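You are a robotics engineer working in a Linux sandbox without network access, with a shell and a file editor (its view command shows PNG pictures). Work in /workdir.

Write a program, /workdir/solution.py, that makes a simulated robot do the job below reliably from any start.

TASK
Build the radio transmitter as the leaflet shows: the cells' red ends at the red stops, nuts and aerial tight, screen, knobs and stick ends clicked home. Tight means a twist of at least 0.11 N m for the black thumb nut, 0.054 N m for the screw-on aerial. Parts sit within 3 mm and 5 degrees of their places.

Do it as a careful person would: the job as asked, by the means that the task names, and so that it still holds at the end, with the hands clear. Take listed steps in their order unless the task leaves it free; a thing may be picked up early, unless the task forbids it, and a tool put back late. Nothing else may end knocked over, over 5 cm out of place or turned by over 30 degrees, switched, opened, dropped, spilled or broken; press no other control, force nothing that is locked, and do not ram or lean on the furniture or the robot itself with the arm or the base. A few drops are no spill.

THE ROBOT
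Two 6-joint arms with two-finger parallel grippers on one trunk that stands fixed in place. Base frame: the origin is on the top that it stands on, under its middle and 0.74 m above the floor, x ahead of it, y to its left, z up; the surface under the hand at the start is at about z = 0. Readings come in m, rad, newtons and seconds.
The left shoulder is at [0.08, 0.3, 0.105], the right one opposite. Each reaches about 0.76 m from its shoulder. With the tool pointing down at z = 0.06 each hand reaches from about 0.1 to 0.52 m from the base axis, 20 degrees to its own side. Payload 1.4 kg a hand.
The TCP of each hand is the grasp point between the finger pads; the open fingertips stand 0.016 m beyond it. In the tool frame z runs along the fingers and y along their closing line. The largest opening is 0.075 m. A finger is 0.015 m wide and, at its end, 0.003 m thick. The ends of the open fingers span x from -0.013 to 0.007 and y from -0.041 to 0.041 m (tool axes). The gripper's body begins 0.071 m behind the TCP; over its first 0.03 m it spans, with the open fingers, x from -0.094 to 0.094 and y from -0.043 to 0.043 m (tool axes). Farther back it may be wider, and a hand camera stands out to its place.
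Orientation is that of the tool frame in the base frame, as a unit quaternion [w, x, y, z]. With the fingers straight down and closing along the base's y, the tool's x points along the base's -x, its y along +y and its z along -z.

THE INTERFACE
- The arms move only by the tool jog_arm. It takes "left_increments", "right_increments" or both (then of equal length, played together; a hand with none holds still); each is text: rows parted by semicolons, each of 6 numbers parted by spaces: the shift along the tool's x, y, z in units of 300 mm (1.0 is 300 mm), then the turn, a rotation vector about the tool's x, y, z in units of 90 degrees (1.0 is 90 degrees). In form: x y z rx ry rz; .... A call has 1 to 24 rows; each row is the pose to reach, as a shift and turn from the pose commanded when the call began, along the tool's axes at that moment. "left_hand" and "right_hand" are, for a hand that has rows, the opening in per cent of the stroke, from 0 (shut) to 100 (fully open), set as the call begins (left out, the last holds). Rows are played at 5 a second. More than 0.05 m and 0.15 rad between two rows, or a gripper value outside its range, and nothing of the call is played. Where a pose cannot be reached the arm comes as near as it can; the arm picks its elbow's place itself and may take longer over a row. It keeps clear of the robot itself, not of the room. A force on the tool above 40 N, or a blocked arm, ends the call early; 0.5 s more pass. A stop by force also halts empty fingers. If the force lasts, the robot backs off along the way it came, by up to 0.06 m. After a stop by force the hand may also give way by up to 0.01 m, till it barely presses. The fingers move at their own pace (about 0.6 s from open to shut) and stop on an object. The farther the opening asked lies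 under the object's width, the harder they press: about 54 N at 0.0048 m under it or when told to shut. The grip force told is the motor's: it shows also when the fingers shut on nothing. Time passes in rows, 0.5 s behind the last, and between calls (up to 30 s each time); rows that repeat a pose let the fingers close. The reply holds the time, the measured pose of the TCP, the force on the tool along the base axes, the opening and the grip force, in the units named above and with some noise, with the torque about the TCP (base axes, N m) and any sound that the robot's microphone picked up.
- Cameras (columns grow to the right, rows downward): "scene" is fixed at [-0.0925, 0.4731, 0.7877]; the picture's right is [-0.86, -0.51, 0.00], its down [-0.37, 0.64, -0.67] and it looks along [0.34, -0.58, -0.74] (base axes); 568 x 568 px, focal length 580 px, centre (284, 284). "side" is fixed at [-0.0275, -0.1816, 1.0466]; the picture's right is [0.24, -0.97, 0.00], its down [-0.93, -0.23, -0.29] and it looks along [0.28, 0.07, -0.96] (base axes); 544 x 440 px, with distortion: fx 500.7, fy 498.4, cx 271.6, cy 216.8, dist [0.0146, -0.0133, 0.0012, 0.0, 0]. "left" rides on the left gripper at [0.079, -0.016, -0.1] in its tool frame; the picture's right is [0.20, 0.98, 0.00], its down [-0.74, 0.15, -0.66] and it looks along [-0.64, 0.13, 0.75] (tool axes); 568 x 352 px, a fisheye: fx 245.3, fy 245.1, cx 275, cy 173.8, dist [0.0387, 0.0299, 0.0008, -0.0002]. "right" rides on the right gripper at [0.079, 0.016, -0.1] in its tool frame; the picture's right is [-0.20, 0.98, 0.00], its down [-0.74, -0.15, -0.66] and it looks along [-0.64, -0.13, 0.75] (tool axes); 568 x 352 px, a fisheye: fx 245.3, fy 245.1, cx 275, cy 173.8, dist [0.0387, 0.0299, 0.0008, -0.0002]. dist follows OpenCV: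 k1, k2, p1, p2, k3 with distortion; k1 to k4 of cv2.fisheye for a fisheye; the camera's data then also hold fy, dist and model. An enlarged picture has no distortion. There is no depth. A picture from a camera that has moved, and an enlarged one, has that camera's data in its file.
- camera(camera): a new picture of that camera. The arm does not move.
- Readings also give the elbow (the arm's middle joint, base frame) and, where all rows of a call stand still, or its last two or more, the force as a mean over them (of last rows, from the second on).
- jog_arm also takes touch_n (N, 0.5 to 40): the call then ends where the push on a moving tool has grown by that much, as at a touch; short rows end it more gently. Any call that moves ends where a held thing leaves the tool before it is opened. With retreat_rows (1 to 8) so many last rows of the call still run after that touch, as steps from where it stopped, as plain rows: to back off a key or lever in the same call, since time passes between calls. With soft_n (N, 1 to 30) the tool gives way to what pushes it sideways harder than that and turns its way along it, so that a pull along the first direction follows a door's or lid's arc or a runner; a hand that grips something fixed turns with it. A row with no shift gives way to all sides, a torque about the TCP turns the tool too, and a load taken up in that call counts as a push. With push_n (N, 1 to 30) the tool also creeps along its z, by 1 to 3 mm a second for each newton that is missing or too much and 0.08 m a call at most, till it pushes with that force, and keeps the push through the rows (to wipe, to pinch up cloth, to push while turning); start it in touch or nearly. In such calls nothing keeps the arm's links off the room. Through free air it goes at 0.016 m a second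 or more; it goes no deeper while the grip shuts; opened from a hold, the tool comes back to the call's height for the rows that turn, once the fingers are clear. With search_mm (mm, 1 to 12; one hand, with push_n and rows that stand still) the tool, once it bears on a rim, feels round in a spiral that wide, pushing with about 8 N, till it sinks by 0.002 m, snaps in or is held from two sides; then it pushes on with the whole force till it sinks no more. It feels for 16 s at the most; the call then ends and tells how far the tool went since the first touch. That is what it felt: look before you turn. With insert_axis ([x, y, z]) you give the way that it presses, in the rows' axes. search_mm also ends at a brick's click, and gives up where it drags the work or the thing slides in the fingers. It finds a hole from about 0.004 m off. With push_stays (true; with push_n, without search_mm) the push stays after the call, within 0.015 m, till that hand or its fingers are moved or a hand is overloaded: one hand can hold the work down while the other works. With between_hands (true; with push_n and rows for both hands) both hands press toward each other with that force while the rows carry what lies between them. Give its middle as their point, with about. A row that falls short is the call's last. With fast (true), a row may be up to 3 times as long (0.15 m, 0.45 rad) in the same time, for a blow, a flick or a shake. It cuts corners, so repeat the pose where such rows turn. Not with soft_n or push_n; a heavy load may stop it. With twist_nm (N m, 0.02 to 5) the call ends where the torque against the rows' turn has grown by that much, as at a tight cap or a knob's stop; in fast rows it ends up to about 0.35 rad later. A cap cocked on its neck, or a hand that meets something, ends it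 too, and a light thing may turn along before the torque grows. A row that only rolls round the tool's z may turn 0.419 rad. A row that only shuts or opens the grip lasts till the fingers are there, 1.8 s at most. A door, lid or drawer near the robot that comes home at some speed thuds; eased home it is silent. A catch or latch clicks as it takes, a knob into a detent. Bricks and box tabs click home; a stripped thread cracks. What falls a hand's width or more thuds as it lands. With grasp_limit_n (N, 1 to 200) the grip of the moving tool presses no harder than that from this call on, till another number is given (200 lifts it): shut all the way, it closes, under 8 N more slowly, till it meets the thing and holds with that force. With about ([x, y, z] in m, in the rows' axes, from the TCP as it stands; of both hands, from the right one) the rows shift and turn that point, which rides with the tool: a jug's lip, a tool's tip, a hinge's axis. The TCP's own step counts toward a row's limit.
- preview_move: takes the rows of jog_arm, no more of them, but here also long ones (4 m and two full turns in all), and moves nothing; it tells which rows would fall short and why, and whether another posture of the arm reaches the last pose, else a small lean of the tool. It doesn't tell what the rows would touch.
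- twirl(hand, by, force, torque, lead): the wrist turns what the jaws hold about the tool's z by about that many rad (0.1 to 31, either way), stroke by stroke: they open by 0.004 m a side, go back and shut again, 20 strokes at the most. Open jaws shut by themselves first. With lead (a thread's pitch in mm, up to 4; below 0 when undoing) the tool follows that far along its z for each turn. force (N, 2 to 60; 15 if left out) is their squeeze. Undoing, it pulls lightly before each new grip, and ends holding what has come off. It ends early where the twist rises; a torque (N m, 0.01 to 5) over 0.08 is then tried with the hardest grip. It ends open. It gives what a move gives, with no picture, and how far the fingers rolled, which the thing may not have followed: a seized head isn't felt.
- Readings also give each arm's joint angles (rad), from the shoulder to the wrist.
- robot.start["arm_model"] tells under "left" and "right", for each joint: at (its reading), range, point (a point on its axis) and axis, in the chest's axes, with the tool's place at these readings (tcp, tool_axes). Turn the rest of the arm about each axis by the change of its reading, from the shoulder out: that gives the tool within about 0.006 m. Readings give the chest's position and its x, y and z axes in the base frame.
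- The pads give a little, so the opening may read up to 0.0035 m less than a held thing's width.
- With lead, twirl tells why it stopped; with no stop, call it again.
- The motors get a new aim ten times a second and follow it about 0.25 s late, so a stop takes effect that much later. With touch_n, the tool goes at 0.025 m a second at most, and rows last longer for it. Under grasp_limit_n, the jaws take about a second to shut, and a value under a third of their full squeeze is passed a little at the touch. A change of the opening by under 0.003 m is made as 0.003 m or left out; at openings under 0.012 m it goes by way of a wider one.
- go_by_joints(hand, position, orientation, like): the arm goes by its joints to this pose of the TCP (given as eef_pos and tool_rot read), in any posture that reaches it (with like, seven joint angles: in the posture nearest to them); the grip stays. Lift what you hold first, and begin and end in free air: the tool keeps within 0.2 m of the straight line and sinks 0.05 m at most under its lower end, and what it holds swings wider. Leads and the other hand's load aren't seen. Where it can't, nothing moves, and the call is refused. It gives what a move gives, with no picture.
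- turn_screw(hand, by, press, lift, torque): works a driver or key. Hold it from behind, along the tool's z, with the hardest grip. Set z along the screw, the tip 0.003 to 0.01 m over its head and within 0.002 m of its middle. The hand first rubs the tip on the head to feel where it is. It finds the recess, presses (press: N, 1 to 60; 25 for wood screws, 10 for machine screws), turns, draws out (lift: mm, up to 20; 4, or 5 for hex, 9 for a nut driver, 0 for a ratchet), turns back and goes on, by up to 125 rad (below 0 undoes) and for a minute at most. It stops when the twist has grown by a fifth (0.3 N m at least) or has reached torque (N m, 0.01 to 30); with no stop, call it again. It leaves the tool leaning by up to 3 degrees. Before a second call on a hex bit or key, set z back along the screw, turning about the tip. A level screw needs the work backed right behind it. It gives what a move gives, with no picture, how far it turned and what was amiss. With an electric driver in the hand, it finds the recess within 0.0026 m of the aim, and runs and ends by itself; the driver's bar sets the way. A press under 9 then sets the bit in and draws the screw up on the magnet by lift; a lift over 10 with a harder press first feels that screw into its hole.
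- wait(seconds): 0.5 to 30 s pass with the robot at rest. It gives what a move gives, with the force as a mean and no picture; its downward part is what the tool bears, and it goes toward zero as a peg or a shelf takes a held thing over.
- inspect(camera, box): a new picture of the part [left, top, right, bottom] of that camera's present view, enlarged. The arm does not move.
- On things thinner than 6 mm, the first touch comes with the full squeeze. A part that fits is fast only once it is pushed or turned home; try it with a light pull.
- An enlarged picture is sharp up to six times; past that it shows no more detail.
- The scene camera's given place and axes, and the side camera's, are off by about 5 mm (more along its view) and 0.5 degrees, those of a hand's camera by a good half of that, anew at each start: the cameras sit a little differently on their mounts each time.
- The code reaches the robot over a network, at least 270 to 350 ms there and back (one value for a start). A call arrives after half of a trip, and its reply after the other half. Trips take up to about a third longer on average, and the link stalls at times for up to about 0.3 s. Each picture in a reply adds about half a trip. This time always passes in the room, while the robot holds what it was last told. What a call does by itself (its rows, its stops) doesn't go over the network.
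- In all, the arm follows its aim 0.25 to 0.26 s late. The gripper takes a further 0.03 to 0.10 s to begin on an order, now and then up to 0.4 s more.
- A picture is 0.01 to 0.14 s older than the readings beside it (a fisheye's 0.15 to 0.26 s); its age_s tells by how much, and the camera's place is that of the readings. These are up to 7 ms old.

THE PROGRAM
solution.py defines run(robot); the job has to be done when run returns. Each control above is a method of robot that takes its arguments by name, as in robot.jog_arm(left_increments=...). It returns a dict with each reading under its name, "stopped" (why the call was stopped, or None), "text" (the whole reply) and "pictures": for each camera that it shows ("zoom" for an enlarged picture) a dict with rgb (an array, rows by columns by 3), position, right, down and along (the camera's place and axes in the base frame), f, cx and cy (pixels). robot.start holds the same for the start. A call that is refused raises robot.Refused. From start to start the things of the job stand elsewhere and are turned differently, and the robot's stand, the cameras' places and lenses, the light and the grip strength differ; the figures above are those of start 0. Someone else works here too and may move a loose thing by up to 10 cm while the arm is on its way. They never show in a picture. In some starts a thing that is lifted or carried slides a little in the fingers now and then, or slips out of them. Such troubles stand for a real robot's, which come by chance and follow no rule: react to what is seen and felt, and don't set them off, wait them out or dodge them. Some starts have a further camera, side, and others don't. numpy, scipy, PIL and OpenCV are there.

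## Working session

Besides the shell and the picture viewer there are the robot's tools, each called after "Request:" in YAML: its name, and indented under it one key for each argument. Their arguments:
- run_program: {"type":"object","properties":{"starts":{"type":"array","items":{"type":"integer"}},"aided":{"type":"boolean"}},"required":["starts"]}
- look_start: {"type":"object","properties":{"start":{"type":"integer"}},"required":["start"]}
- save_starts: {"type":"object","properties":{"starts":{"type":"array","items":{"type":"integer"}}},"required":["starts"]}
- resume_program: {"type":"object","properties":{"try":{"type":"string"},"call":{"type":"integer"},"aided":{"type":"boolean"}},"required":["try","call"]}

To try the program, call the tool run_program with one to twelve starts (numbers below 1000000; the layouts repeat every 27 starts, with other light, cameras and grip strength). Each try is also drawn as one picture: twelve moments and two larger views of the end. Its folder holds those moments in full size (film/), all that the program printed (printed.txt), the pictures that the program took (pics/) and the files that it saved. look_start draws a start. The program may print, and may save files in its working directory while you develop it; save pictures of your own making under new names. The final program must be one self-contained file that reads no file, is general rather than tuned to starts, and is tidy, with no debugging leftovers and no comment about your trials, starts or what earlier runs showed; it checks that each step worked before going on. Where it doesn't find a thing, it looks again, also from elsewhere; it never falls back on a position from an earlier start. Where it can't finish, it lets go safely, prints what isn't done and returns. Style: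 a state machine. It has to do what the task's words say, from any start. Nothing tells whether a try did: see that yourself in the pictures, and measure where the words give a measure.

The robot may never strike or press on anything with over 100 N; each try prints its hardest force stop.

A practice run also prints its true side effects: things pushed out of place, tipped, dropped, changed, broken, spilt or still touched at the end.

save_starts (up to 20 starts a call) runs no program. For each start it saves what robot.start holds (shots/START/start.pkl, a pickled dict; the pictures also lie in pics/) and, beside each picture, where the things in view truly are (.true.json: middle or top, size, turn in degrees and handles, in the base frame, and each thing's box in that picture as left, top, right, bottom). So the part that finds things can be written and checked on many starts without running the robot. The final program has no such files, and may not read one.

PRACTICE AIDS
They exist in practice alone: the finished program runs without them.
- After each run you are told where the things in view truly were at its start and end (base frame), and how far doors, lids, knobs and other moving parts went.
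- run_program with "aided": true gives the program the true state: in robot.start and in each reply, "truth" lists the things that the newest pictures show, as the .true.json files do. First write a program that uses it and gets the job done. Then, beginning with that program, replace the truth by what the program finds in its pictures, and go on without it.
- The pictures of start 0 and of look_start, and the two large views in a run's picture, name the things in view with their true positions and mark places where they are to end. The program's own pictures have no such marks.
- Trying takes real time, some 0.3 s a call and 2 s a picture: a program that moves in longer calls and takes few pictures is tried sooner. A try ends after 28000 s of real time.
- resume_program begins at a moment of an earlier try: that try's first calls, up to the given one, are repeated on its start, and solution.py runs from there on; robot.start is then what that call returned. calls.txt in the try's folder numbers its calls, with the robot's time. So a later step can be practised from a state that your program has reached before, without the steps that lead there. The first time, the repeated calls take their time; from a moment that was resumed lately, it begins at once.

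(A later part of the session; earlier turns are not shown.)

```bash
cd /workdir; cat src/a_head.py src/c_parts.py src/e_arm.py src/f_world.py
```

```text
"""Builds the radio transmitter of the leaflet with two arms and their hand cameras."""
import contextlib
import itertools
import math

import cv2
import numpy as np
from scipy.spatial import cKDTree
from scipy.spatial.transform import Rotation

cv2.setNumThreads(1)
MM = 0.001
DEG = np.pi / 180
UP = np.array([0.0, 0.0, 1.0])


# ---------------------------------------------------------------- rigid motions

def rot(vector):
    return cv2.Rodrigues(np.asarray(vector, float))[0]


def rot_x(angle):
    c, s = np.cos(angle), np.sin(angle)
    return np.array([[1, 0, 0], [0, c, -s], [0, s, c]])


def rot_y(angle):
    c, s = np.cos(angle), np.sin(angle)
    return np.array([[c, 0, s], [0, 1, 0], [-s, 0, c]])


def rot_z(angle):
    c, s = np.cos(angle), np.sin(angle)
    return np.array([[c, -s, 0], [s, c, 0], [0, 0, 1]])


def rotvec(matrix):
    return Rotation.from_matrix(matrix).as_rotvec()


def frame(turn=None, place=(0, 0, 0)):
    pose = np.eye(4)
    pose[:3, 3] = place
    if turn is not None:
        pose[:3, :3] = turn
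    return pose


def inverse(pose):
    return np.linalg.inv(pose)


def carry(pose, points):
    return np.asarray(points) @ pose[:3, :3].T + pose[:3, 3]


def shifted(pose, shift):
    return frame(pose[:3, :3], pose[:3, 3] + shift)


def nudged(pose, step):
    """The pose shifted by step[:3] and turned by step[3:] about its own origin, in the outer axes."""
    return frame(rot(step[3:]) @ pose[:3, :3], pose[:3, 3] + step[:3])


def gap(pose, other):
    """The step that takes other to pose."""
    return np.r_[pose[:3, 3] - other[:3, 3], rotvec(pose[:3, :3] @ other[:3, :3].T)]


def both_axes(pose):
    """The matrix that takes a step from the pose's own axes to the outer ones."""
    return np.kron(np.eye(2), pose[:3, :3])


def norm(vectors):
    return np.linalg.norm(vectors, axis=-1)


def unit(vectors):
    return vectors / np.maximum(norm(vectors), 1e-12)[..., None]


def wrap(angle):
    return (angle + np.pi) % (2 * np.pi) - np.pi


def heading(vector):
    return math.atan2(vector[1], vector[0])


def flat(pose):
    """The pose put level on the table."""
    return frame(rot_z(heading(pose[:3, 0])), pose[:3, 3] * [1, 1, 0])


# ---------------------------------------------------------------- the gripper (tool frame)

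DOWN = np.diag([-1.0, 1.0, -1.0])
FINGERTIP = 16 * MM
STROKE = 75 * MM
FINGER_LEVELS, FINGER_BACK, FINGER_FRONT, FINGER_THICKNESS = np.array([
    [-63, -91, 9.0, 23.0], [-51, -91, 8.4, 22.0], [-48, -70, 8.2, 21.0], [-41, -55, 7.8, 18.0], [-30, -42, 7.4, 13.8],
    [-15, -29.7, 6.9, 8.0], [16, -5.75, 5.85, 2.8]]).T


def finger_ring(z, side):
    back, front, thickness = (np.interp(z, FINGER_LEVELS, row) for row in (FINGER_BACK, FINGER_FRONT, FINGER_THICKNESS))
    return oblong((back + front) / 2, side * thickness / 2, z, front - back, thickness)


def finger_outline(side):
    """The rim of an open finger as the hand's camera sees it."""
    rim = np.array([[-29.74, 0, -15], [-5.74, 0, 16], [5.85, 0, 16], [5.85, 2.82, 16], [6.8, 7.07, -12.12], [7.73, 17.64, -40]])
    return Line((rim * MM + [0, STROKE / 2, 0]) * [1, side, 1])


class Cloud:
    """Points on the gripper; those on the fingers move with the opening."""

    def __init__(self, levels, pitch, fixed=()):
        fingers = [np.vstack([strewn(finger_ring(z, side), pitch) for z in levels]) for side in (-1, 1)]
        self.points = np.vstack(fingers + list(fixed))
        self.sides = np.zeros_like(self.points)
        self.sides[:2 * len(fingers[0]), 1] = np.repeat([-0.5, 0.5], len(fingers[0]))

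    def at(self, opening):
        return self.points + self.sides * opening


FINGER_SOLIDS = {side: [Solid([finger_ring(low, side), finger_ring(high, side)], "dark")
                        for low, high in zip(FINGER_LEVELS, FINGER_LEVELS[1:])] for side in (-1, 1)}
FINGER_ENDS = Cloud(np.arange(16, -31, -2), 2.5)
HAND_BODY = Cloud([-30, -36, -42, -48, -51, -63], 9, [
    strewn(oblong(-44, 0, -68, 78, 90), 9), strewn(oblong(-52, 0, -112, 88, 58), 9), circle(-44, 0, -140, 60),
    strewn(oblong(30, 0, -112, 95, 36), 9), strewn(oblong(87, 0, -93, 1, 56), 9), strewn(oblong(100, 0, -108, 1, 56), 9)])
HAND_ROUGH = Cloud([16, 6, -4, -15, -24], 9, [])


# ---------------------------------------------------------------- the parts (z up from their feet)

def casing(top, length, width, colour):
    return Solid([oblong(0, 0, 0, length, width), oblong(0, 0, top - 0.6, length, width),
                  oblong(0, 0, top, length - 1.2, width - 1.2)], colour)


def back_shell():
    pieces = [block(0, 0, 0, 3, 170, 140, "dark", 14, lines=False), Mark(oblong(0, 0, 0, 170, 140, 14)),
              Mark(oblong(0, 0, 17, 170, 140, 14)), Mark(oblong(0, 0, 17, 164, 134, 11))]
    outer, inner = oblong(0, 0, 0, 170, 140, 14), oblong(0, 0, 0, 164, 134, 11)
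    for first in range(0, len(outer)):
        second = (first + 1) % len(outer)
        ring = np.array([outer[first], outer[second], inner[second], inner[first]])
        pieces.append(Solid([ring, ring + 17 * MM * UP], "dark", lines=False))
    pieces += fence(0, 52, 3, 14, 41.2, 29.2, 2.2, "dark")
    for side, pin in ((-1, -40), (1, 34)):
        pieces += fence(side * 42, 14, 3, 12, 49.2, 49.2, 2.2, "dark") + fence(side * 60, 52, 3, 15, 23.2, 23.2, 2.2, "dark")
        pieces += [rod(side * 74.5, -3, "dark", (3, 10), (17, 10)), rod(side * 74.5, -3, "dark", (17, 5), (48.5, 5), (52, 2.9)),
                   rod(pin, -28, "dark", (3, 12.6), (12.5, 12.6)), rod(pin, -28, "dark", (12.5, 4.1), (17, 4.1), (19.3, 2.4))]
        for end in (-1, 1):
            x = side * 35.5 + end * 22
            pieces += [block(x, -55.3, 3, 9.7, 8, 18.8, "dark"), block(x, -66, 3, 19, 8, 2.6, "dark"),
                       block(x, -44.6, 3, 19, 8, 2.6, "dark"),
                       block(side * 35.5 + end * 34.3, -55.3, 3, 22.7, 2.5, 14, "red" if end > 0 else "silver")]
    return [piece.moved(frame(None, MM * UP)) for piece in pieces] + [block(0, 0, 0, 1, 150, 120, "dark", lines=False)]


def face_shell():
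    pieces = [block(0, 0, 0, 22.8, 170, 140, "white", 14), block(0, 6, 22.8, 37.6, 12.1, 19.7, "white"),
              Mark(circle(0, 50.8, 22.8, 11.3), "dark"), Mark(oblong(0, -28, 22.8, 49.3, 18.1, 2.9), "dark")]
    for side in (-1, 1):
        pieces += [Mark(oblong(side * 42, 14, 22.8, 38.1, 38.1, 2.8), "dark"), Mark(circle(side * 60, 51.8, 22.8, 10.9), "dark"),
                   Mark(circle(side * 74.5, -3, 22.8, 5.8), "dark"), Mark(circle(side * 54, -28, 22.8, 11.1), "dark")]
    return pieces


def board():
    pieces = [block(0, 0, 0, 2, 134, 26, "green", 2.2), block(41.9, 0, 2, 7.6, 7, 22, "white"),
              Mark(circle(-40, 0, 2, 5.56)), Mark(circle(34, 0, 2, 5.56)), Mark(oblong(0, 0, 2, 30, 11), "dark", lines=False)]
    for x in (-54, 54):
        pieces += [block(x, 0, 2, 10.3, 12.7, 12.7, "silver"), rod(x, 0, "dark", (10.3, 8.1), (26.2, 8.1)),
                   rod(x, 0, "silver", (26.2, 5.85), (36.4, 5.85), (38, 3.75))]
    return pieces + fence(0, 0, 2, 10, 31.1, 12.15, 2, "dark")


def screen():
    return [Solid([oblong(0, 0, 10, 55.8, 22.4), oblong(0, 0, 19.2, 55.8, 22.4), oblong(0, 0, 20, 54.2, 20.8)], "dark"),
            block(-25.1, 0, 0, 10, 4.8, 20.2, "dark"), block(25.1, 0, 0, 10, 4.8, 20.2, "dark"),
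            block(0, 11.7, 12, 20, 40, 2.5, "orange"), Mark(oblong(0, -1.2, 20, 50, 15.2), "white")] + [
        Mark(oblong(x, -7.2 + height / 2, 20, 6, height), "dark")
        for x, height in ((-15.9, 5.7), (-5.5, 11.7), (5.0, 8.5), (15.5, 11.7))]


def cell():
    return [rod(0, 0, "green", (-32.25, 18), (22.1, 18)), rod(0, 0, "red", (22.1, 18), (32.25, 18)),
            Mark(circle(0, 0, 32.25, 7.5), "silver"), Mark(circle(0, 0, -32.25, 13.7), "silver")]


def toggle():
    return [casing(27.1, 16, 16, "green"), rod(0, 0, "silver", (27.1, 8), (36.4, 8)), rod(0, 0, "silver", (36.4, 3.5), (41, 3.5)),
            rod(0, 0, "dark", (41, 6.55), (49.5, 6.55), (51.5, 3.8))]


def module():
    return [casing(25.2, 34, 22, "orange"), rod(0, 0, "gold", (25.2, 8.9), (35.35, 8.9)),
            rod(0, 0, "gold", (35.35, 6), (42.3, 6), (44.3, 4))]


def gimbal(colour):
    return [casing(28.3, 42, 42, "dark"), block(0, 0, 28.3, 33.25, 35.1, 35.1, colour, 6), Mark(circle(0, 0, 33.25, 26.75)),
            rod(0, 0, "dark", (33.25, 26.75), (36.25, 18.7), (37.25, 8), lines=False), rod(0, 0, "silver", (36.25, 8), (39.8, 8)),
            rod(0, 0, "silver", (39.8, 4), (48.3, 4), (49.5, 2.2))] + [
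        Mark(circle(x, y, 33.5, 2.95, 8)) for x in (-13, 13) for y in (-13, 13)]


def nut():
    return [rod(0, 0, "dark", (0, 13.2), (8.5, 13.2)), rod(0, 0, "dark", (8.5, 21.6), (18, 21.6)),
            Mark(circle(0, 0, 0, 5.6)), Mark(circle(0, 0, 18, 5.6))]


def knob():
    return [rod(0, 0, "yellow", (0, 17.9), (11.4, 17.9)), rod(0, 0, "yellow", (11.4, 16.8), (13.7, 16.8), (14.75, 14.7)),
            Mark(circle(0, 0, 0, 6.6), "dark")]


def stick_end():
    return [rod(0, 0, "silver", (0, 12), (10.45, 12)), rod(0, 0, "silver", (10.45, 13.5), (20.8, 13.5)),
            Mark(circle(0, 0, 0, 5.2), "dark"), Mark(circle(0, 0, 20.8, 1.8, 8))]


def aerial():
    return [rod(0, 0, "gold", (0, 15.6), (9.3, 15.6)), rod(0, 0, "dark", (9.3, 15.2), (18.6, 15.2), (20.1, 12.4)),
            rod(0, 0, "dark", (20.1, 10.7), (51, 10.7), (55.4, 6.4))]


def cell_tray():
    return [block(0, 0, 0, 4, 63, 82, "white")] + [
        block(x, y + dy, 4, 12, 8, 2, "white", lines=False) for x in (-20, 20) for y in (-24, 24) for dy in (-10.3, 10.3)]


class Grip:
    """A way to hold a part: the tool's pose in the part's frame and the width between the pads."""

    def __init__(self, pose, width, lean, cost, rough=False):
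        self.pose, self.width, self.lean, self.cost, self.rough = pose, width, lean, cost, rough


class Kind:
    """A kind of thing. turns is how often it repeats about its z (0: round); sites are where the pads may go.

    A site is a point, the heading of the closing line, the width there, how far the fingertips reach
    past the point, and the leans of the tool from the part's z, all in mm and degrees.
    telltale is the colour that gives it away, the tones in which that shows, and the least and most mm2 of them.
    """

    def __init__(self, name, pieces, turns, telltale, sites=(), stances=((0, 0),), count=1):
        self.name, self.turns, self.telltale, self.count = name, turns, telltale, count
        self.shape = Shape(pieces, np.clip(np.ptp(Shape(pieces, 9).corners, axis=0).max() / (70 * MM), 0.5, 1.5))
        self.size = norm(self.shape.high - self.shape.low)
        self.skin = self.shape.skin(500 if self.size > 0.1 else 260)
        self.stances = [self.resting(rot_y(pitch * DEG) @ rot_z(roll * DEG)) for pitch, roll in stances]
        self.grips = [grip for rank, site in enumerate(sites) for grip in self.grips_at(rank, *site)]
        self.rough_grips = [grip for rest in self.stances if not turns and abs(rest[2, 2]) < 0.7 for grip in self.fetches(rest)]

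    def resting(self, turn):
        """The pose so turned that rests on the table with its middle over the origin."""
        middle = turn @ self.shape.middle
        return frame(turn, [-middle[0], -middle[1], -(self.shape.corners @ turn[2]).min()])

    def spins(self, pose):
        """The poses that the part can't be told from; a lying round part gets its y level."""
        if self.turns:
            angles = np.arange(self.turns) * 2 * np.pi / self.turns
        elif abs(pose[2, 2]) > 0.7:
            angles = np.arange(18) * 20 * DEG
        else:
            angles = math.atan2(pose[2, 1], pose[2, 0]) + np.array([0, np.pi])
        return np.array([pose @ frame(rot_z(angle)) for angle in angles])

    def nearest(self, pose, other):
        """Of the poses that the part can't be told from, the one that is turned most like the other."""
        return max(self.spins(pose), key=lambda spun: np.sum(spun[:3, :3] * other[:3, :3]))

    def grips_at(self, rank, point, closing, width, bite, leans):
        for flip, lean in itertools.product((0,) if self.turns % 2 == 0 else (0, 180), leans):
            turn = rot_z((closing + flip - 90) * DEG) @ DOWN @ rot_y(lean * DEG)
            hand = np.vstack([cloud.at((width + 3) * MM) for cloud in (FINGER_ENDS, HAND_BODY)])
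            for depth in np.arange(bite, -0.1, -0.5):
                pose = frame(turn, np.array(point) * MM) @ frame(None, [0, 0, depth * MM - FINGERTIP])
                tools = [spun @ pose for stance in self.stances for spun in self.spins(stance)]
                lowest = [carry(tool, FINGER_ENDS.at(width * MM))[:, 2].min() for tool in tools if tool[2, 2] < -0.6]
                if lowest and min(lowest) > 1.1 * MM and depth_in(self.shape.solids, carry(pose, hand)) < -0.2 * MM:
                    yield Grip(pose, width * MM, lean, 0.15 * rank)
                    break

    def fetches(self, rest):
        """Rough grips for a round part that lies in a tight place: tilted, by its ends, or askew."""
        across, length = self.grips[-1].width, self.shape.high[2] - self.shape.low[2]
        ways = [(0, tilt, across, 0.5) for tilt in (-15, 15)] + [(90, 0, length, 0.8)]
        ways += [(swing, 0, across + 2 * MM, 1.3) for swing in (-22, 22)]
        ways += [(swing, 0, length + 1.5 * MM, 1.3) for swing in (70, 110) if length < 0.03]
        for (swing, tilt, width, cost), flip, lean in itertools.product(ways, (0, 180), (0, 20, -20, 38, -38, -48)):
            turn = rot_z((swing + flip) * DEG) @ DOWN @ rot_x(tilt * DEG) @ rot_y(lean * DEG)
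            tool = frame(turn, carry(rest, self.shape.middle)) @ frame(None, [0, 0, -12 * MM])
            tool[2, 3] += max(1.1 * MM - carry(tool, FINGER_ENDS.at(width + 6 * MM))[:, 2].min(), 0)
            yield Grip(inverse(rest) @ tool, width, lean, cost, rough=True)


UPRIGHT = (0, 20, -20, 38, -38)
TURNING = (40, 70, -70, 90, -90, 110, -110, 140, -140, 160, -160, 180)
ACROSS = (90, -90, 70, -70, 110, -110, 52, -52, 128, -128)
LYING, ANY_SIDE = ((0, 0), (90, 0), (180, 0)), ((0, 0), (90, 0), (90, 90))
EVERY_WAY = UPRIGHT + TURNING
BACK = Kind("back shell", back_shell(), 1, ("dark", "dark grey light red", 9000, 50000))
FACE = Kind("face shell", face_shell(), 1, ("white", "light grey", 8000, 45000),
            [((0, 6, 30), 0, 12.1, 5.5, UPRIGHT), ((0, 6, 30), 90, 19.7, 5.5, UPRIGHT)])
BOARD = Kind("board", board(), 1, ("green", "green", 500, 5000),
             [((0, 0, 7), 90, 12.15, 4, UPRIGHT), ((0, 0, 7), 0, 31.1, 4, UPRIGHT)])
SCREEN = Kind("screen", screen(), 1, ("orange", "orange yellow", 20, 500),
              [((0, 0, 15), 90, 24.1, 6, UPRIGHT), ((0, 0, 15), 0, 55.8, 6, EVERY_WAY)])
CELL = Kind("cell", cell(), 0, ("green", "green", 250, 2600),
            [((0, 0, z), 90, 18, 3, ACROSS) for z in (0, -6, 6, -13, 13)], ((90, 0),), 2)
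TOGGLE = Kind("toggle", toggle(), 4, ("green", "green", 70, 1200), [((0, 0, 20), 90, 16, 5, EVERY_WAY)], ANY_SIDE[:2], 2)
MODULE = Kind("module", module(), 2, ("orange", "orange red yellow", 350, 2500),
< truncated lines 326-384 >
...    if number:
            frames[number] = frames[number - 1] @ step
    frames[6] = frames[5] @ frame(None, TOOL)
    return frames


def joint_axes(frames):
    return np.array([frames[number, :, :3, axis] for number, (axis, _) in enumerate(LINKS)])


def weight_torques(frames):
    torques = np.zeros(frames.shape[1:2] + (6,))
    axes = joint_axes(frames)
    for link, mass, centre in MASSES:
        lever = frames[link, :, :3, :3] @ centre + frames[link, :, :3, 3] - frames[:link + 1, :, :3, 3]
        moment = lever[..., 0] * axes[:link + 1, :, 1] - lever[..., 1] * axes[:link + 1, :, 0]
        torques[:, :link + 1] += 9.81 * mass * moment.T
    return torques


def joints_for(poses):
    """The joint angles for tool poses seen from the arm's foot; the arm is stretched where one is too far."""
    x, y, z = np.moveaxis(poses[..., :3, 3] - poses[..., :3, :3] @ TOOL, -1, 0)
    swing = np.arctan2(y, x)
    cos, sin = np.cos(swing)[..., None], np.sin(swing)[..., None]
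    ahead, aside = cos * poses[..., 0, :3] + sin * poses[..., 1, :3], cos * poses[..., 1, :3] - sin * poses[..., 0, :3]
    pitch = np.arctan2(ahead[..., 2], poses[..., 2, 2]) % (2 * np.pi)
    out, up = np.hypot(x, y) - SHOULDER - WRIST * np.sin(pitch), z - WRIST * np.cos(pitch)
    forearm = math.hypot(FOREARM[0], FOREARM[2])
    bend = np.arccos(np.clip((out ** 2 + up ** 2 - UPPER_ARM ** 2 - forearm ** 2) / (2 * UPPER_ARM * forearm), -1, 1))
    shoulder = np.arctan2(out, up) - np.arctan2(forearm * np.sin(bend), UPPER_ARM + forearm * np.cos(bend))
    elbow = bend + math.atan2(-FOREARM[0], FOREARM[2])
    return np.stack([swing, shoulder, elbow, pitch - shoulder - elbow, -np.arcsin(np.clip(aside[..., 2], -1, 1)),
                     np.arctan2(aside[..., 0], aside[..., 1])], -1)


def joint_room(joints):
    """How far, in rad, the arm is from a joint's stop or from being stretched."""
    return np.minimum(np.minimum(joints - LIMITS[:, 0], LIMITS[:, 1] - joints).min(-1), (joints[..., 2] - 0.45) / 2)


def lead_for(swing):
    """How far a motor's aim has to lie past its goal to make up for the friction, after so long a swing."""
    lead = 0
    for _ in range(8):
        lead = TRAIL * np.tanh(0.8 * (swing + lead) / TRAIL)
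    return lead


def strain_for(joints, force):
    """How far the motors' aims have to lie past the joints for the tool to press with a force, and with no torque."""
    frames = chain(joints)
    torques = np.cross(joint_axes(frames), frames[6, :, :3, 3] - frames[:6, :, :3, 3]) @ force
    return (torques.T / STIFFNESS).reshape(np.shape(joints))


def in_rows(corners, shift, turn):
    """Joint angles along straight lines through the corners, with no more than that shift and turn of the tool between two."""
    path = []
    for start, end in zip(corners, corners[1:]):
        shares = np.linspace(0, 1, 100)
        poses = chain(start + np.outer(shares, end - start))[6]
        turns = np.linalg.norm(np.diff(poses[:, :3, :3], axis=0), axis=(1, 2)) / 2 ** 0.5
        rows = np.r_[0, np.cumsum(np.maximum(norm(np.diff(poses[:, :3, 3], axis=0)) / shift, turns / turn) + 1e-9)]
        count = int(rows[-1]) + 1
        path += list(start + np.outer(np.interp(np.arange(1, count + 1) * rows[-1] / count, rows, shares), end - start))
    return path


class Arm:
    """Turns the motors' readings into true poses and back.

    The errors are the joints' offsets, their sag under weight, the shift and tilt of the arm's foot,
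    and the shift and turn of the camera about the fingertips.
    """

    USUAL = np.r_[np.zeros(6), np.array([0, 0.06, -0.08, 0.55, 0.85, 0.1]) * DEG, 0, 0, -3 * MM, 0, -0.9 * DEG, np.zeros(6)]
    SPREAD = np.r_[np.array([0.6, 0.8, 1.5, 2.5, 2.0, 2.0, 0.01, 0.06, 0.15, 0.3, 0.4, 0.15]) * DEG,
                   np.array([10, 3, 2]) * MM, [0.4 * DEG] * 2, [0.25 * MM] * 3, [0.3 * DEG] * 3]

    def __init__(self, foot, mount):
        self.foot, self.mount, self.errors = np.array(foot), mount, self.USUAL.copy()

    def stand(self):
        return frame(rot([*self.errors[15:17], 0]), self.foot + self.errors[12:15])

    def camera(self):
        """The camera's pose in the tool frame."""
        tips = frame(None, [0, 0, FINGERTIP])
        return nudged(tips, self.errors[17:]) @ inverse(tips) @ self.mount

    def give(self, joints, play=0.0):
        """How far the links stand from where the motors are."""
        give = self.errors[:6] + self.errors[6:12] * weight_torques(chain(joints))
        give[:, 0] += play
        return give

    def links(self, joints, play=0.0):
        return self.stand() @ chain(joints + self.give(joints, play))

    def joints(self, poses, play=0.0):
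        """The motors' angles that bring the tool to true poses."""
        links = joints_for(inverse(self.stand()) @ poses)
        return links - self.give(links - self.give(links), play).reshape(links.shape)

    def rates(self, joints, frames, points):
        """How points that the camera carries along shift and turn with each error."""
        count, tool = len(points), frames[6]
        tips = tool[:, :3, 3] + FINGERTIP * tool[:, :3, 2]
        outer, own = np.tile(np.eye(3)[:, None], (1, count, 1)), tool[:, :3, :3].transpose(2, 0, 1)

        def turning(axes, pivots):
            return np.concatenate([np.cross(axes, points - pivots), axes], 2)

        def shifting(axes):
            return np.concatenate([axes, 0 * axes], 2)

        by_joints = turning(joint_axes(frames), frames[:6, :, :3, 3])
        return np.concatenate([by_joints, by_joints * weight_torques(chain(joints)).T[..., None], shifting(outer),
                               turning(outer[:2], self.foot), shifting(own), turning(own, tips)]).transpose(1, 2, 0)


class Calibration:
    """Finds the arms' errors from sightings of things that stand upright on the table."""

    def __init__(self, arms):
        self.arms, self.sightings, self.spots = arms, {arm: [] for arm in arms}, []
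        self.doubt = np.diag(np.tile(Arm.SPREAD, len(arms)) ** 2)

    def new_spot(self, pose):
        self.spots.append([pose[0, 3], pose[1, 3], heading(pose[:3, 0])])
        return len(self.spots) - 1

    def pose_of(self, spot):
        x, y, yaw = self.spots[spot]
        return frame(rot_z(yaw), [x, y, 0])

    def add(self, arm, joints, play, spot, seen, doubt):
        """Notes a thing's pose and its covariance, both in the camera's frame."""
        self.sightings[arm].append((joints, play, spot, seen, doubt))

    def errors_of(self, arm):
        first = len(Arm.SPREAD) * self.arms.index(arm)
        return np.arange(first, first + len(Arm.SPREAD))

    def doubt_at(self, arm, joints, point):
        """The covariance of a pose at that point, as the arm's camera would report it."""
        rates = arm.rates(joints, arm.links(joints), point[None])[0]
        return rates @ self.doubt[np.ix_(*[self.errors_of(arm)] * 2)] @ rates.T

    def solve(self, rounds=2):
        shared = len(Arm.SPREAD) * len(self.arms)
        for _ in range(rounds):
            prior = np.r_[np.tile(Arm.SPREAD, len(self.arms)) ** -2, np.ones(3 * len(self.spots))]
            normal, pull = np.diag(prior), np.zeros(len(prior))
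            for arm in self.arms:
                own = self.errors_of(arm)
                pull[own] = (Arm.USUAL - arm.errors) * prior[own]
                for spot, rates, weight, miss in self.misses(arm):
                    columns = np.r_[own, shared + 3 * spot + np.arange(3)]
                    rates = np.c_[rates, -np.eye(6)[:, [0, 1, 5]]]
                    weighted = rates.T @ weight / (1 + miss @ weight @ miss / 25)
                    normal[np.ix_(columns, columns)] += weighted @ rates
                    pull[columns] += weighted @ miss
            doubt = np.linalg.inv(normal)
            step, self.doubt = doubt @ pull, doubt[:shared, :shared]
            for arm in self.arms:
                arm.errors = arm.errors + step[self.errors_of(arm)]
            self.spots = list(np.reshape(self.spots, (-1, 3)) + step[shared:].reshape(-1, 3))

    def misses(self, arm):
        if not self.sightings[arm]:
            return []
        joints, play, spots, seen, doubts = map(np.array, zip(*self.sightings[arm]))
        frames = arm.links(joints, play)
        cameras = frames[6] @ arm.camera()
        poses, standing = cameras @ seen, np.array(self.spots)[spots]
        turns = Rotation.from_rotvec(standing[:, 2:] * UP) * Rotation.from_matrix(poses[:, :3, :3]).inv()
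        misses = np.c_[standing * [1, 1, 0] - poses[:, :3, 3], turns.as_rotvec()]
        axes = np.array([both_axes(camera) for camera in cameras])
        weights = np.linalg.inv(axes @ doubts @ axes.transpose(0, 2, 1))
        return zip(spots, arm.rates(joints, frames, poses[:, :3, 3]), weights, misses)


# ---------------------------------------------------------------- what stands on the table

class Thing:
    """A loose thing. doubt is how far, in m, it may be from its pose; spot numbers it for the calibration."""

    def __init__(self, kind, pose, doubt):
        self.kind, self.shape, self.pose, self.doubt, self.spot = kind, kind.shape, pose, doubt, None

    @property
    def middle(self):
        return carry(self.pose, self.shape.middle)

    @property
    def rested(self):
        """Its pose as the table or the tray gives it, free of the small errors of a sighting."""
        if self.kind is CELL and self.middle[2] > 11 * MM or carry(self.pose, self.shape.corners)[:, 2].min() > 3 * MM:
            return self.pose
        pose, rest = max(itertools.product(self.kind.spins(self.pose), self.kind.stances),
                         key=lambda pair: pair[0][2, :3] @ pair[1][2, :3])
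        tilt = np.cross(pose[:3, :3] @ rest[2, :3], UP)
        return shifted(self.kind.resting(rot(tilt) @ pose[:3, :3]), self.middle * [1, 1, 0])

    def put(self, pose, doubt):
        self.pose, self.doubt, self.spot = pose, doubt, None


def disc(radius):
    steps = np.arange(-int(radius), int(radius) + 1)
    return (np.hypot(*np.meshgrid(steps, steps)) <= radius).astype(np.uint8)


class Relief:
    """The heights over the table in cells of 1 mm, and widened copies of them for bulkier parts of the arms."""

    CORNER, CELLS, TALL = np.array([-0.4, -1.0]), (1240, 1900), 1.0

    def __init__(self, room, feet, things):
        heights = np.zeros(self.CELLS, np.float32)
        hulls = [carry(thing.pose, solid.corners) for thing in things for solid in thing.shape.solids]
        for corners in sorted(hulls, key=lambda hull: hull[:, 2].max()):
            self.draw(heights, corners)
        heights = np.maximum(heights, room)
        self.wide = cv2.dilate(cv2.dilate(heights, np.ones((9, 9)))[::8, ::8], disc(5))
        self.exact = heights = np.maximum(heights, feet)
        self.fine = cv2.dilate(heights, disc(1.5))
        self.coarse = cv2.dilate(cv2.dilate(heights, np.ones((3, 3)))[::2, ::2], disc(3))

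    @classmethod
    def draw(cls, heights, corners):
        cells = np.rint((corners[:, 1::-1] - cls.CORNER[::-1]) / MM * 16).astype(np.int32)
        cv2.fillConvexPoly(heights, cv2.convexHull(cells), float(corners[:, 2].max()), shift=4)

    def over(self, heights, points):
        """How high the lowest of the points is over one of the maps."""
        cells = np.rint((points[..., :2] - self.CORNER) / (MM * round(self.CELLS[0] / len(heights)))).astype(int)
        cells = np.clip(cells, 0, np.array(heights.shape) - 1)
        return (points[..., 2] - heights[cells[..., 0], cells[..., 1]]).min(-1)


def opened(mask, radius):
    return cv2.morphologyEx(mask.astype(np.uint8), cv2.MORPH_OPEN, disc(max(radius, 1))) > 0


def widened(mask, radius):
    return cv2.dilate(mask.astype(np.uint8), disc(radius)) > 0


class Chart:
    """What is known of the table and the room round it, in cells of 4 mm."""

    PITCH, UNSEEN, FRONT = 4 * MM, 70 * MM, 0.47

    def __init__(self, feet, wall):
        self.post, self.plates = np.zeros((2,) + Relief.CELLS, np.float32)
        Relief.draw(self.post, circle(0, 0, 65, 108))
        Relief.draw(self.post, oblong(-150, 0, 1000, 350, 60))
        for x, y, _ in np.array(feet) / MM:
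            Relief.draw(self.plates, oblong(x, y, 2, 73, 201, 6))
            Relief.draw(self.plates, circle(x, y, 150, 84))
        self.fixed = (self.post + self.plates)[::4, ::4] > 0
        self.x, self.y = np.indices(self.fixed.shape) * self.PITCH + Relief.CORNER[:, None, None]
        self.points = np.stack([self.x, self.y, 0 * self.x], 2)
        reach = np.min([norm(self.points[..., :2] - foot[:2]) for foot in feet], 0)
        self.bench = (self.x > 0) & (self.y < 0.63) & (reach < 0.58) & ~self.fixed
        self.bare, self.explained, self.wall = np.zeros_like(self.fixed), np.zeros_like(self.fixed), wall
        self.update([])

    def cell(self, point):
        return tuple(np.clip(np.rint((point[:2] - Relief.CORNER) / self.PITCH), 0, np.array(self.x.shape) - 1).astype(int))

    def add(self, picture, table, shown):
        """Notes where a picture shows the table, and gives the cells of which it shows the whole surroundings."""
        pixels = picture.project(self.points)
        inside = picture.holds(pixels) & (unit(picture.pose[:3, 3] - self.points)[..., 2] > 0.4)
        u, v = np.moveaxis(np.clip(np.rint(pixels), 0, picture.size - 1).astype(int), 2, 0)
        self.bare |= opened(inside & table[v, u], 2)
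        return ~widened(~(inside & shown[v, u] | self.fixed), 6)

    def around(self, point, radius):
        return self.bench & (norm(self.points[..., :2] - point[:2]) < radius)

    def update(self, things):
        """Takes what is neither bare nor explained for a foreign thing, for a wall, or for the leaflet that leans away."""
        covered = np.zeros(Relief.CELLS, np.float32)
        for thing in things:
            Relief.draw(covered, carry(thing.pose, thing.shape.corners))
        self.explained |= covered[::4, ::4] > 0
        unknown = ~(self.bare | self.fixed | self.explained)
        wide = widened(opened(unknown, 11), 3) & unknown
        self.wall = min([self.wall, *self.y[0, self.bare.sum(0) > 25] + 0.01])
        self.walled = wide & ((self.x > self.FRONT) | (self.y < self.wall))
        self.open = self.bench & widened(~self.walled, 9)
        self.puzzling = opened(unknown & self.bench & ~self.walled & ~widened(self.explained, 2), 1)
        foot = np.maximum.accumulate(np.where(self.walled, 0, self.x), 0)
        foreign = wide | opened(unknown, 2) & ~widened(self.explained, 10)
        heights = np.where(self.walled, np.minimum(0.02 + 4 * (self.x - foot), 0.3), foreign * self.UNSEEN)
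        heights[(self.y < self.wall) | wide & (self.x > 0.68)] = Relief.TALL
        self.room = np.maximum(np.kron(heights.astype(np.float32), np.ones((4, 4), np.float32)), self.post)

    def relief(self, things, blanket=0.0):
        return Relief(np.maximum(self.room, np.float32(blanket)), self.plates, things)
```

```bash
cd /workdir; sed -n 228,264p src/c_parts.py; sed -n 1,28p src/e_arm.py
```

```text
            [((0, 0, z), 90, 18, 3, ACROSS) for z in (0, -6, 6, -13, 13)], ((90, 0),), 2)
TOGGLE = Kind("toggle", toggle(), 4, ("green", "green", 70, 1200), [((0, 0, 20), 90, 16, 5, EVERY_WAY)], ANY_SIDE[:2], 2)
MODULE = Kind("module", module(), 2, ("orange", "orange red yellow", 350, 2500),
              [((0, 0, 19), 90, 22, 4, EVERY_WAY), ((0, 0, 19), 0, 34, 4, EVERY_WAY)], ANY_SIDE)
RED_GIMBAL = Kind("red gimbal", gimbal("red"), 4, ("red", "red", 150, 1800), [((0, 0, 21), 90, 42, 5, EVERY_WAY)], ANY_SIDE[:2])
BLUE_GIMBAL = Kind("blue gimbal", gimbal("blue"), 4, ("dark", "dark grey light blue", 700, 7000),
                   [((0, 0, 21), 90, 42, 5, EVERY_WAY)], ANY_SIDE[:2])
NUT = Kind("thumb nut", nut(), 0, ("dark", "dark", 130, 1600), [((0, 0, 13.5), 90, 21.8, 5.5, EVERY_WAY)], LYING, 2)
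KNOB = Kind("knob", knob(), 0, ("yellow", "yellow orange", 100, 700), [((0, 0, 8), 90, 17.9, 5, EVERY_WAY)], LYING, 2)
STICK_END = Kind("stick end", stick_end(), 0, ("silver", "light grey", 50, 700), [((0, 0, 15.5), 90, 13.5, 5, EVERY_WAY)], LYING, 2)
AERIAL = Kind("aerial", aerial(), 0, ("gold", "orange yellow", 25, 350),
              [((0, 0, 13), 90, 15.3, 5, UPRIGHT), ((0, 0, 27), 90, 10.7, 4, (45,) + TURNING[1:])], ((0, 0), (93, 0)))
TRAY = Kind("cell tray", cell_tray(), 2, ("white", "light", 1500, 9000))
KINDS = (BACK, FACE, BOARD, RED_GIMBAL, BLUE_GIMBAL, MODULE, CELL, SCREEN, TOGGLE, KNOB, AERIAL, TRAY, NUT, STICK_END)


class Step:
    """A part's seat in the back shell's frame, and how high above it the part first meets its guide.

    on is the step whose part carries that guide, if the shell doesn't; push (N) or twist (N m) makes the part fast;
    short is how far above the seat the fingers have to let it go.
    """

    def __init__(self, kind, place, rise, on=None, push=0, twist=0, short=0, turn=None):
        self.kind, self.seat, self.rise = kind, frame(turn, np.array(place) * MM), rise * MM
        self.on, self.push, self.twist, self.short = on, push, twist, short * MM


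BOARD_STEP, MODULE_STEP, FACE_STEP = Step(BOARD, (0, -28, 13.9), 6.5), Step(MODULE, (0, 52, 4.3), 11), Step(FACE, (0, 0, 18.2), 19)
GIMBAL_STEPS = [Step(RED_GIMBAL, (-42, 14, 4.3), 9), Step(BLUE_GIMBAL, (42, 14, 4.3), 9)]
STEPS = [BOARD_STEP, Step(SCREEN, (0, -28, 15.9), 8, BOARD_STEP, push=25),
         *(Step(CELL, (x, -55.3, 19.8), 13, short=4, turn=rot_y(90 * DEG)) for x in (-35.5, 35.5)),
         *(Step(TOGGLE, (x, 52, 4.3), 12) for x in (-60, 60)), MODULE_STEP, *GIMBAL_STEPS, FACE_STEP,
         *(Step(NUT, (x, -3, 41), 12, twist=0.2) for x in (-74.5, 74.5)),
         *(Step(KNOB, (x, -28, 41.7), 10, BOARD_STEP, push=25) for x in (-54, 54)),
         *(Step(STICK_END, (x, 14, 44), 10, gimbal, push=25) for x, gimbal in zip((-42, 42), GIMBAL_STEPS)),
         Step(AERIAL, (0, 52, 41), 7.5, MODULE_STEP, twist=0.12)]


# ---------------------------------------------------------------- the arms and how far their readings are off

SHOULDER, UPPER_ARM, FOREARM, WRIST, TOOL = 0.02, 0.264, (-0.06, 0, 0.245), 0.074, (0.044, 0, 0.1664)
LINKS = ((2, (0, 0, 0)), (1, (SHOULDER, 0, 0)), (1, (0, 0, UPPER_ARM)), (1, FOREARM), (0, (0, 0, WRIST)), (2, (0, 0, 0)))
LIMITS = np.array([[-2.58, 2.58], [-1.536, 2.059], [0.035, 3.054], [-1.536, 1.536], [-1.536, 1.536], [-2.059, 2.059]])
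MASSES = ((1, 1.47, (0, 0, 0.13)), (2, 1.0, (-0.05, 0, 0.12)), (3, 0.47, (0, 0, 0.05)), (4, 0.4, (0, 0, 0.02)),
          (5, 0.7, (0.01, 0, 0.07)))
STIFFNESS = np.array([80, 80, 80, 9, 9, 9])
TRAIL = np.array([0.16, 0.36, 0.23, 0.17, 0.21, 0.25]) * DEG
PLAY = 0.1 * DEG


def chain(joints):
    """The frames of the six links and of the tool, seen from the arm's foot, for rows of joint angles."""
    joints = np.atleast_2d(joints)
    frames = np.tile(np.eye(4), (7, len(joints), 1, 1))
    for number, (axis, offset) in enumerate(LINKS):
        first, second, step = (axis + 1) % 3, (axis + 2) % 3, frames[number]
        step[:, first, first] = step[:, second, second] = np.cos(joints[:, number])
        step[:, second, first] = np.sin(joints[:, number])
        step[:, first, second] = -step[:, second, first]
        step[:, :3, 3] = offset
        if number:
            frames[number] = frames[number - 1] @ step
    frames[6] = frames[5] @ frame(None, TOOL)
    return frames
```

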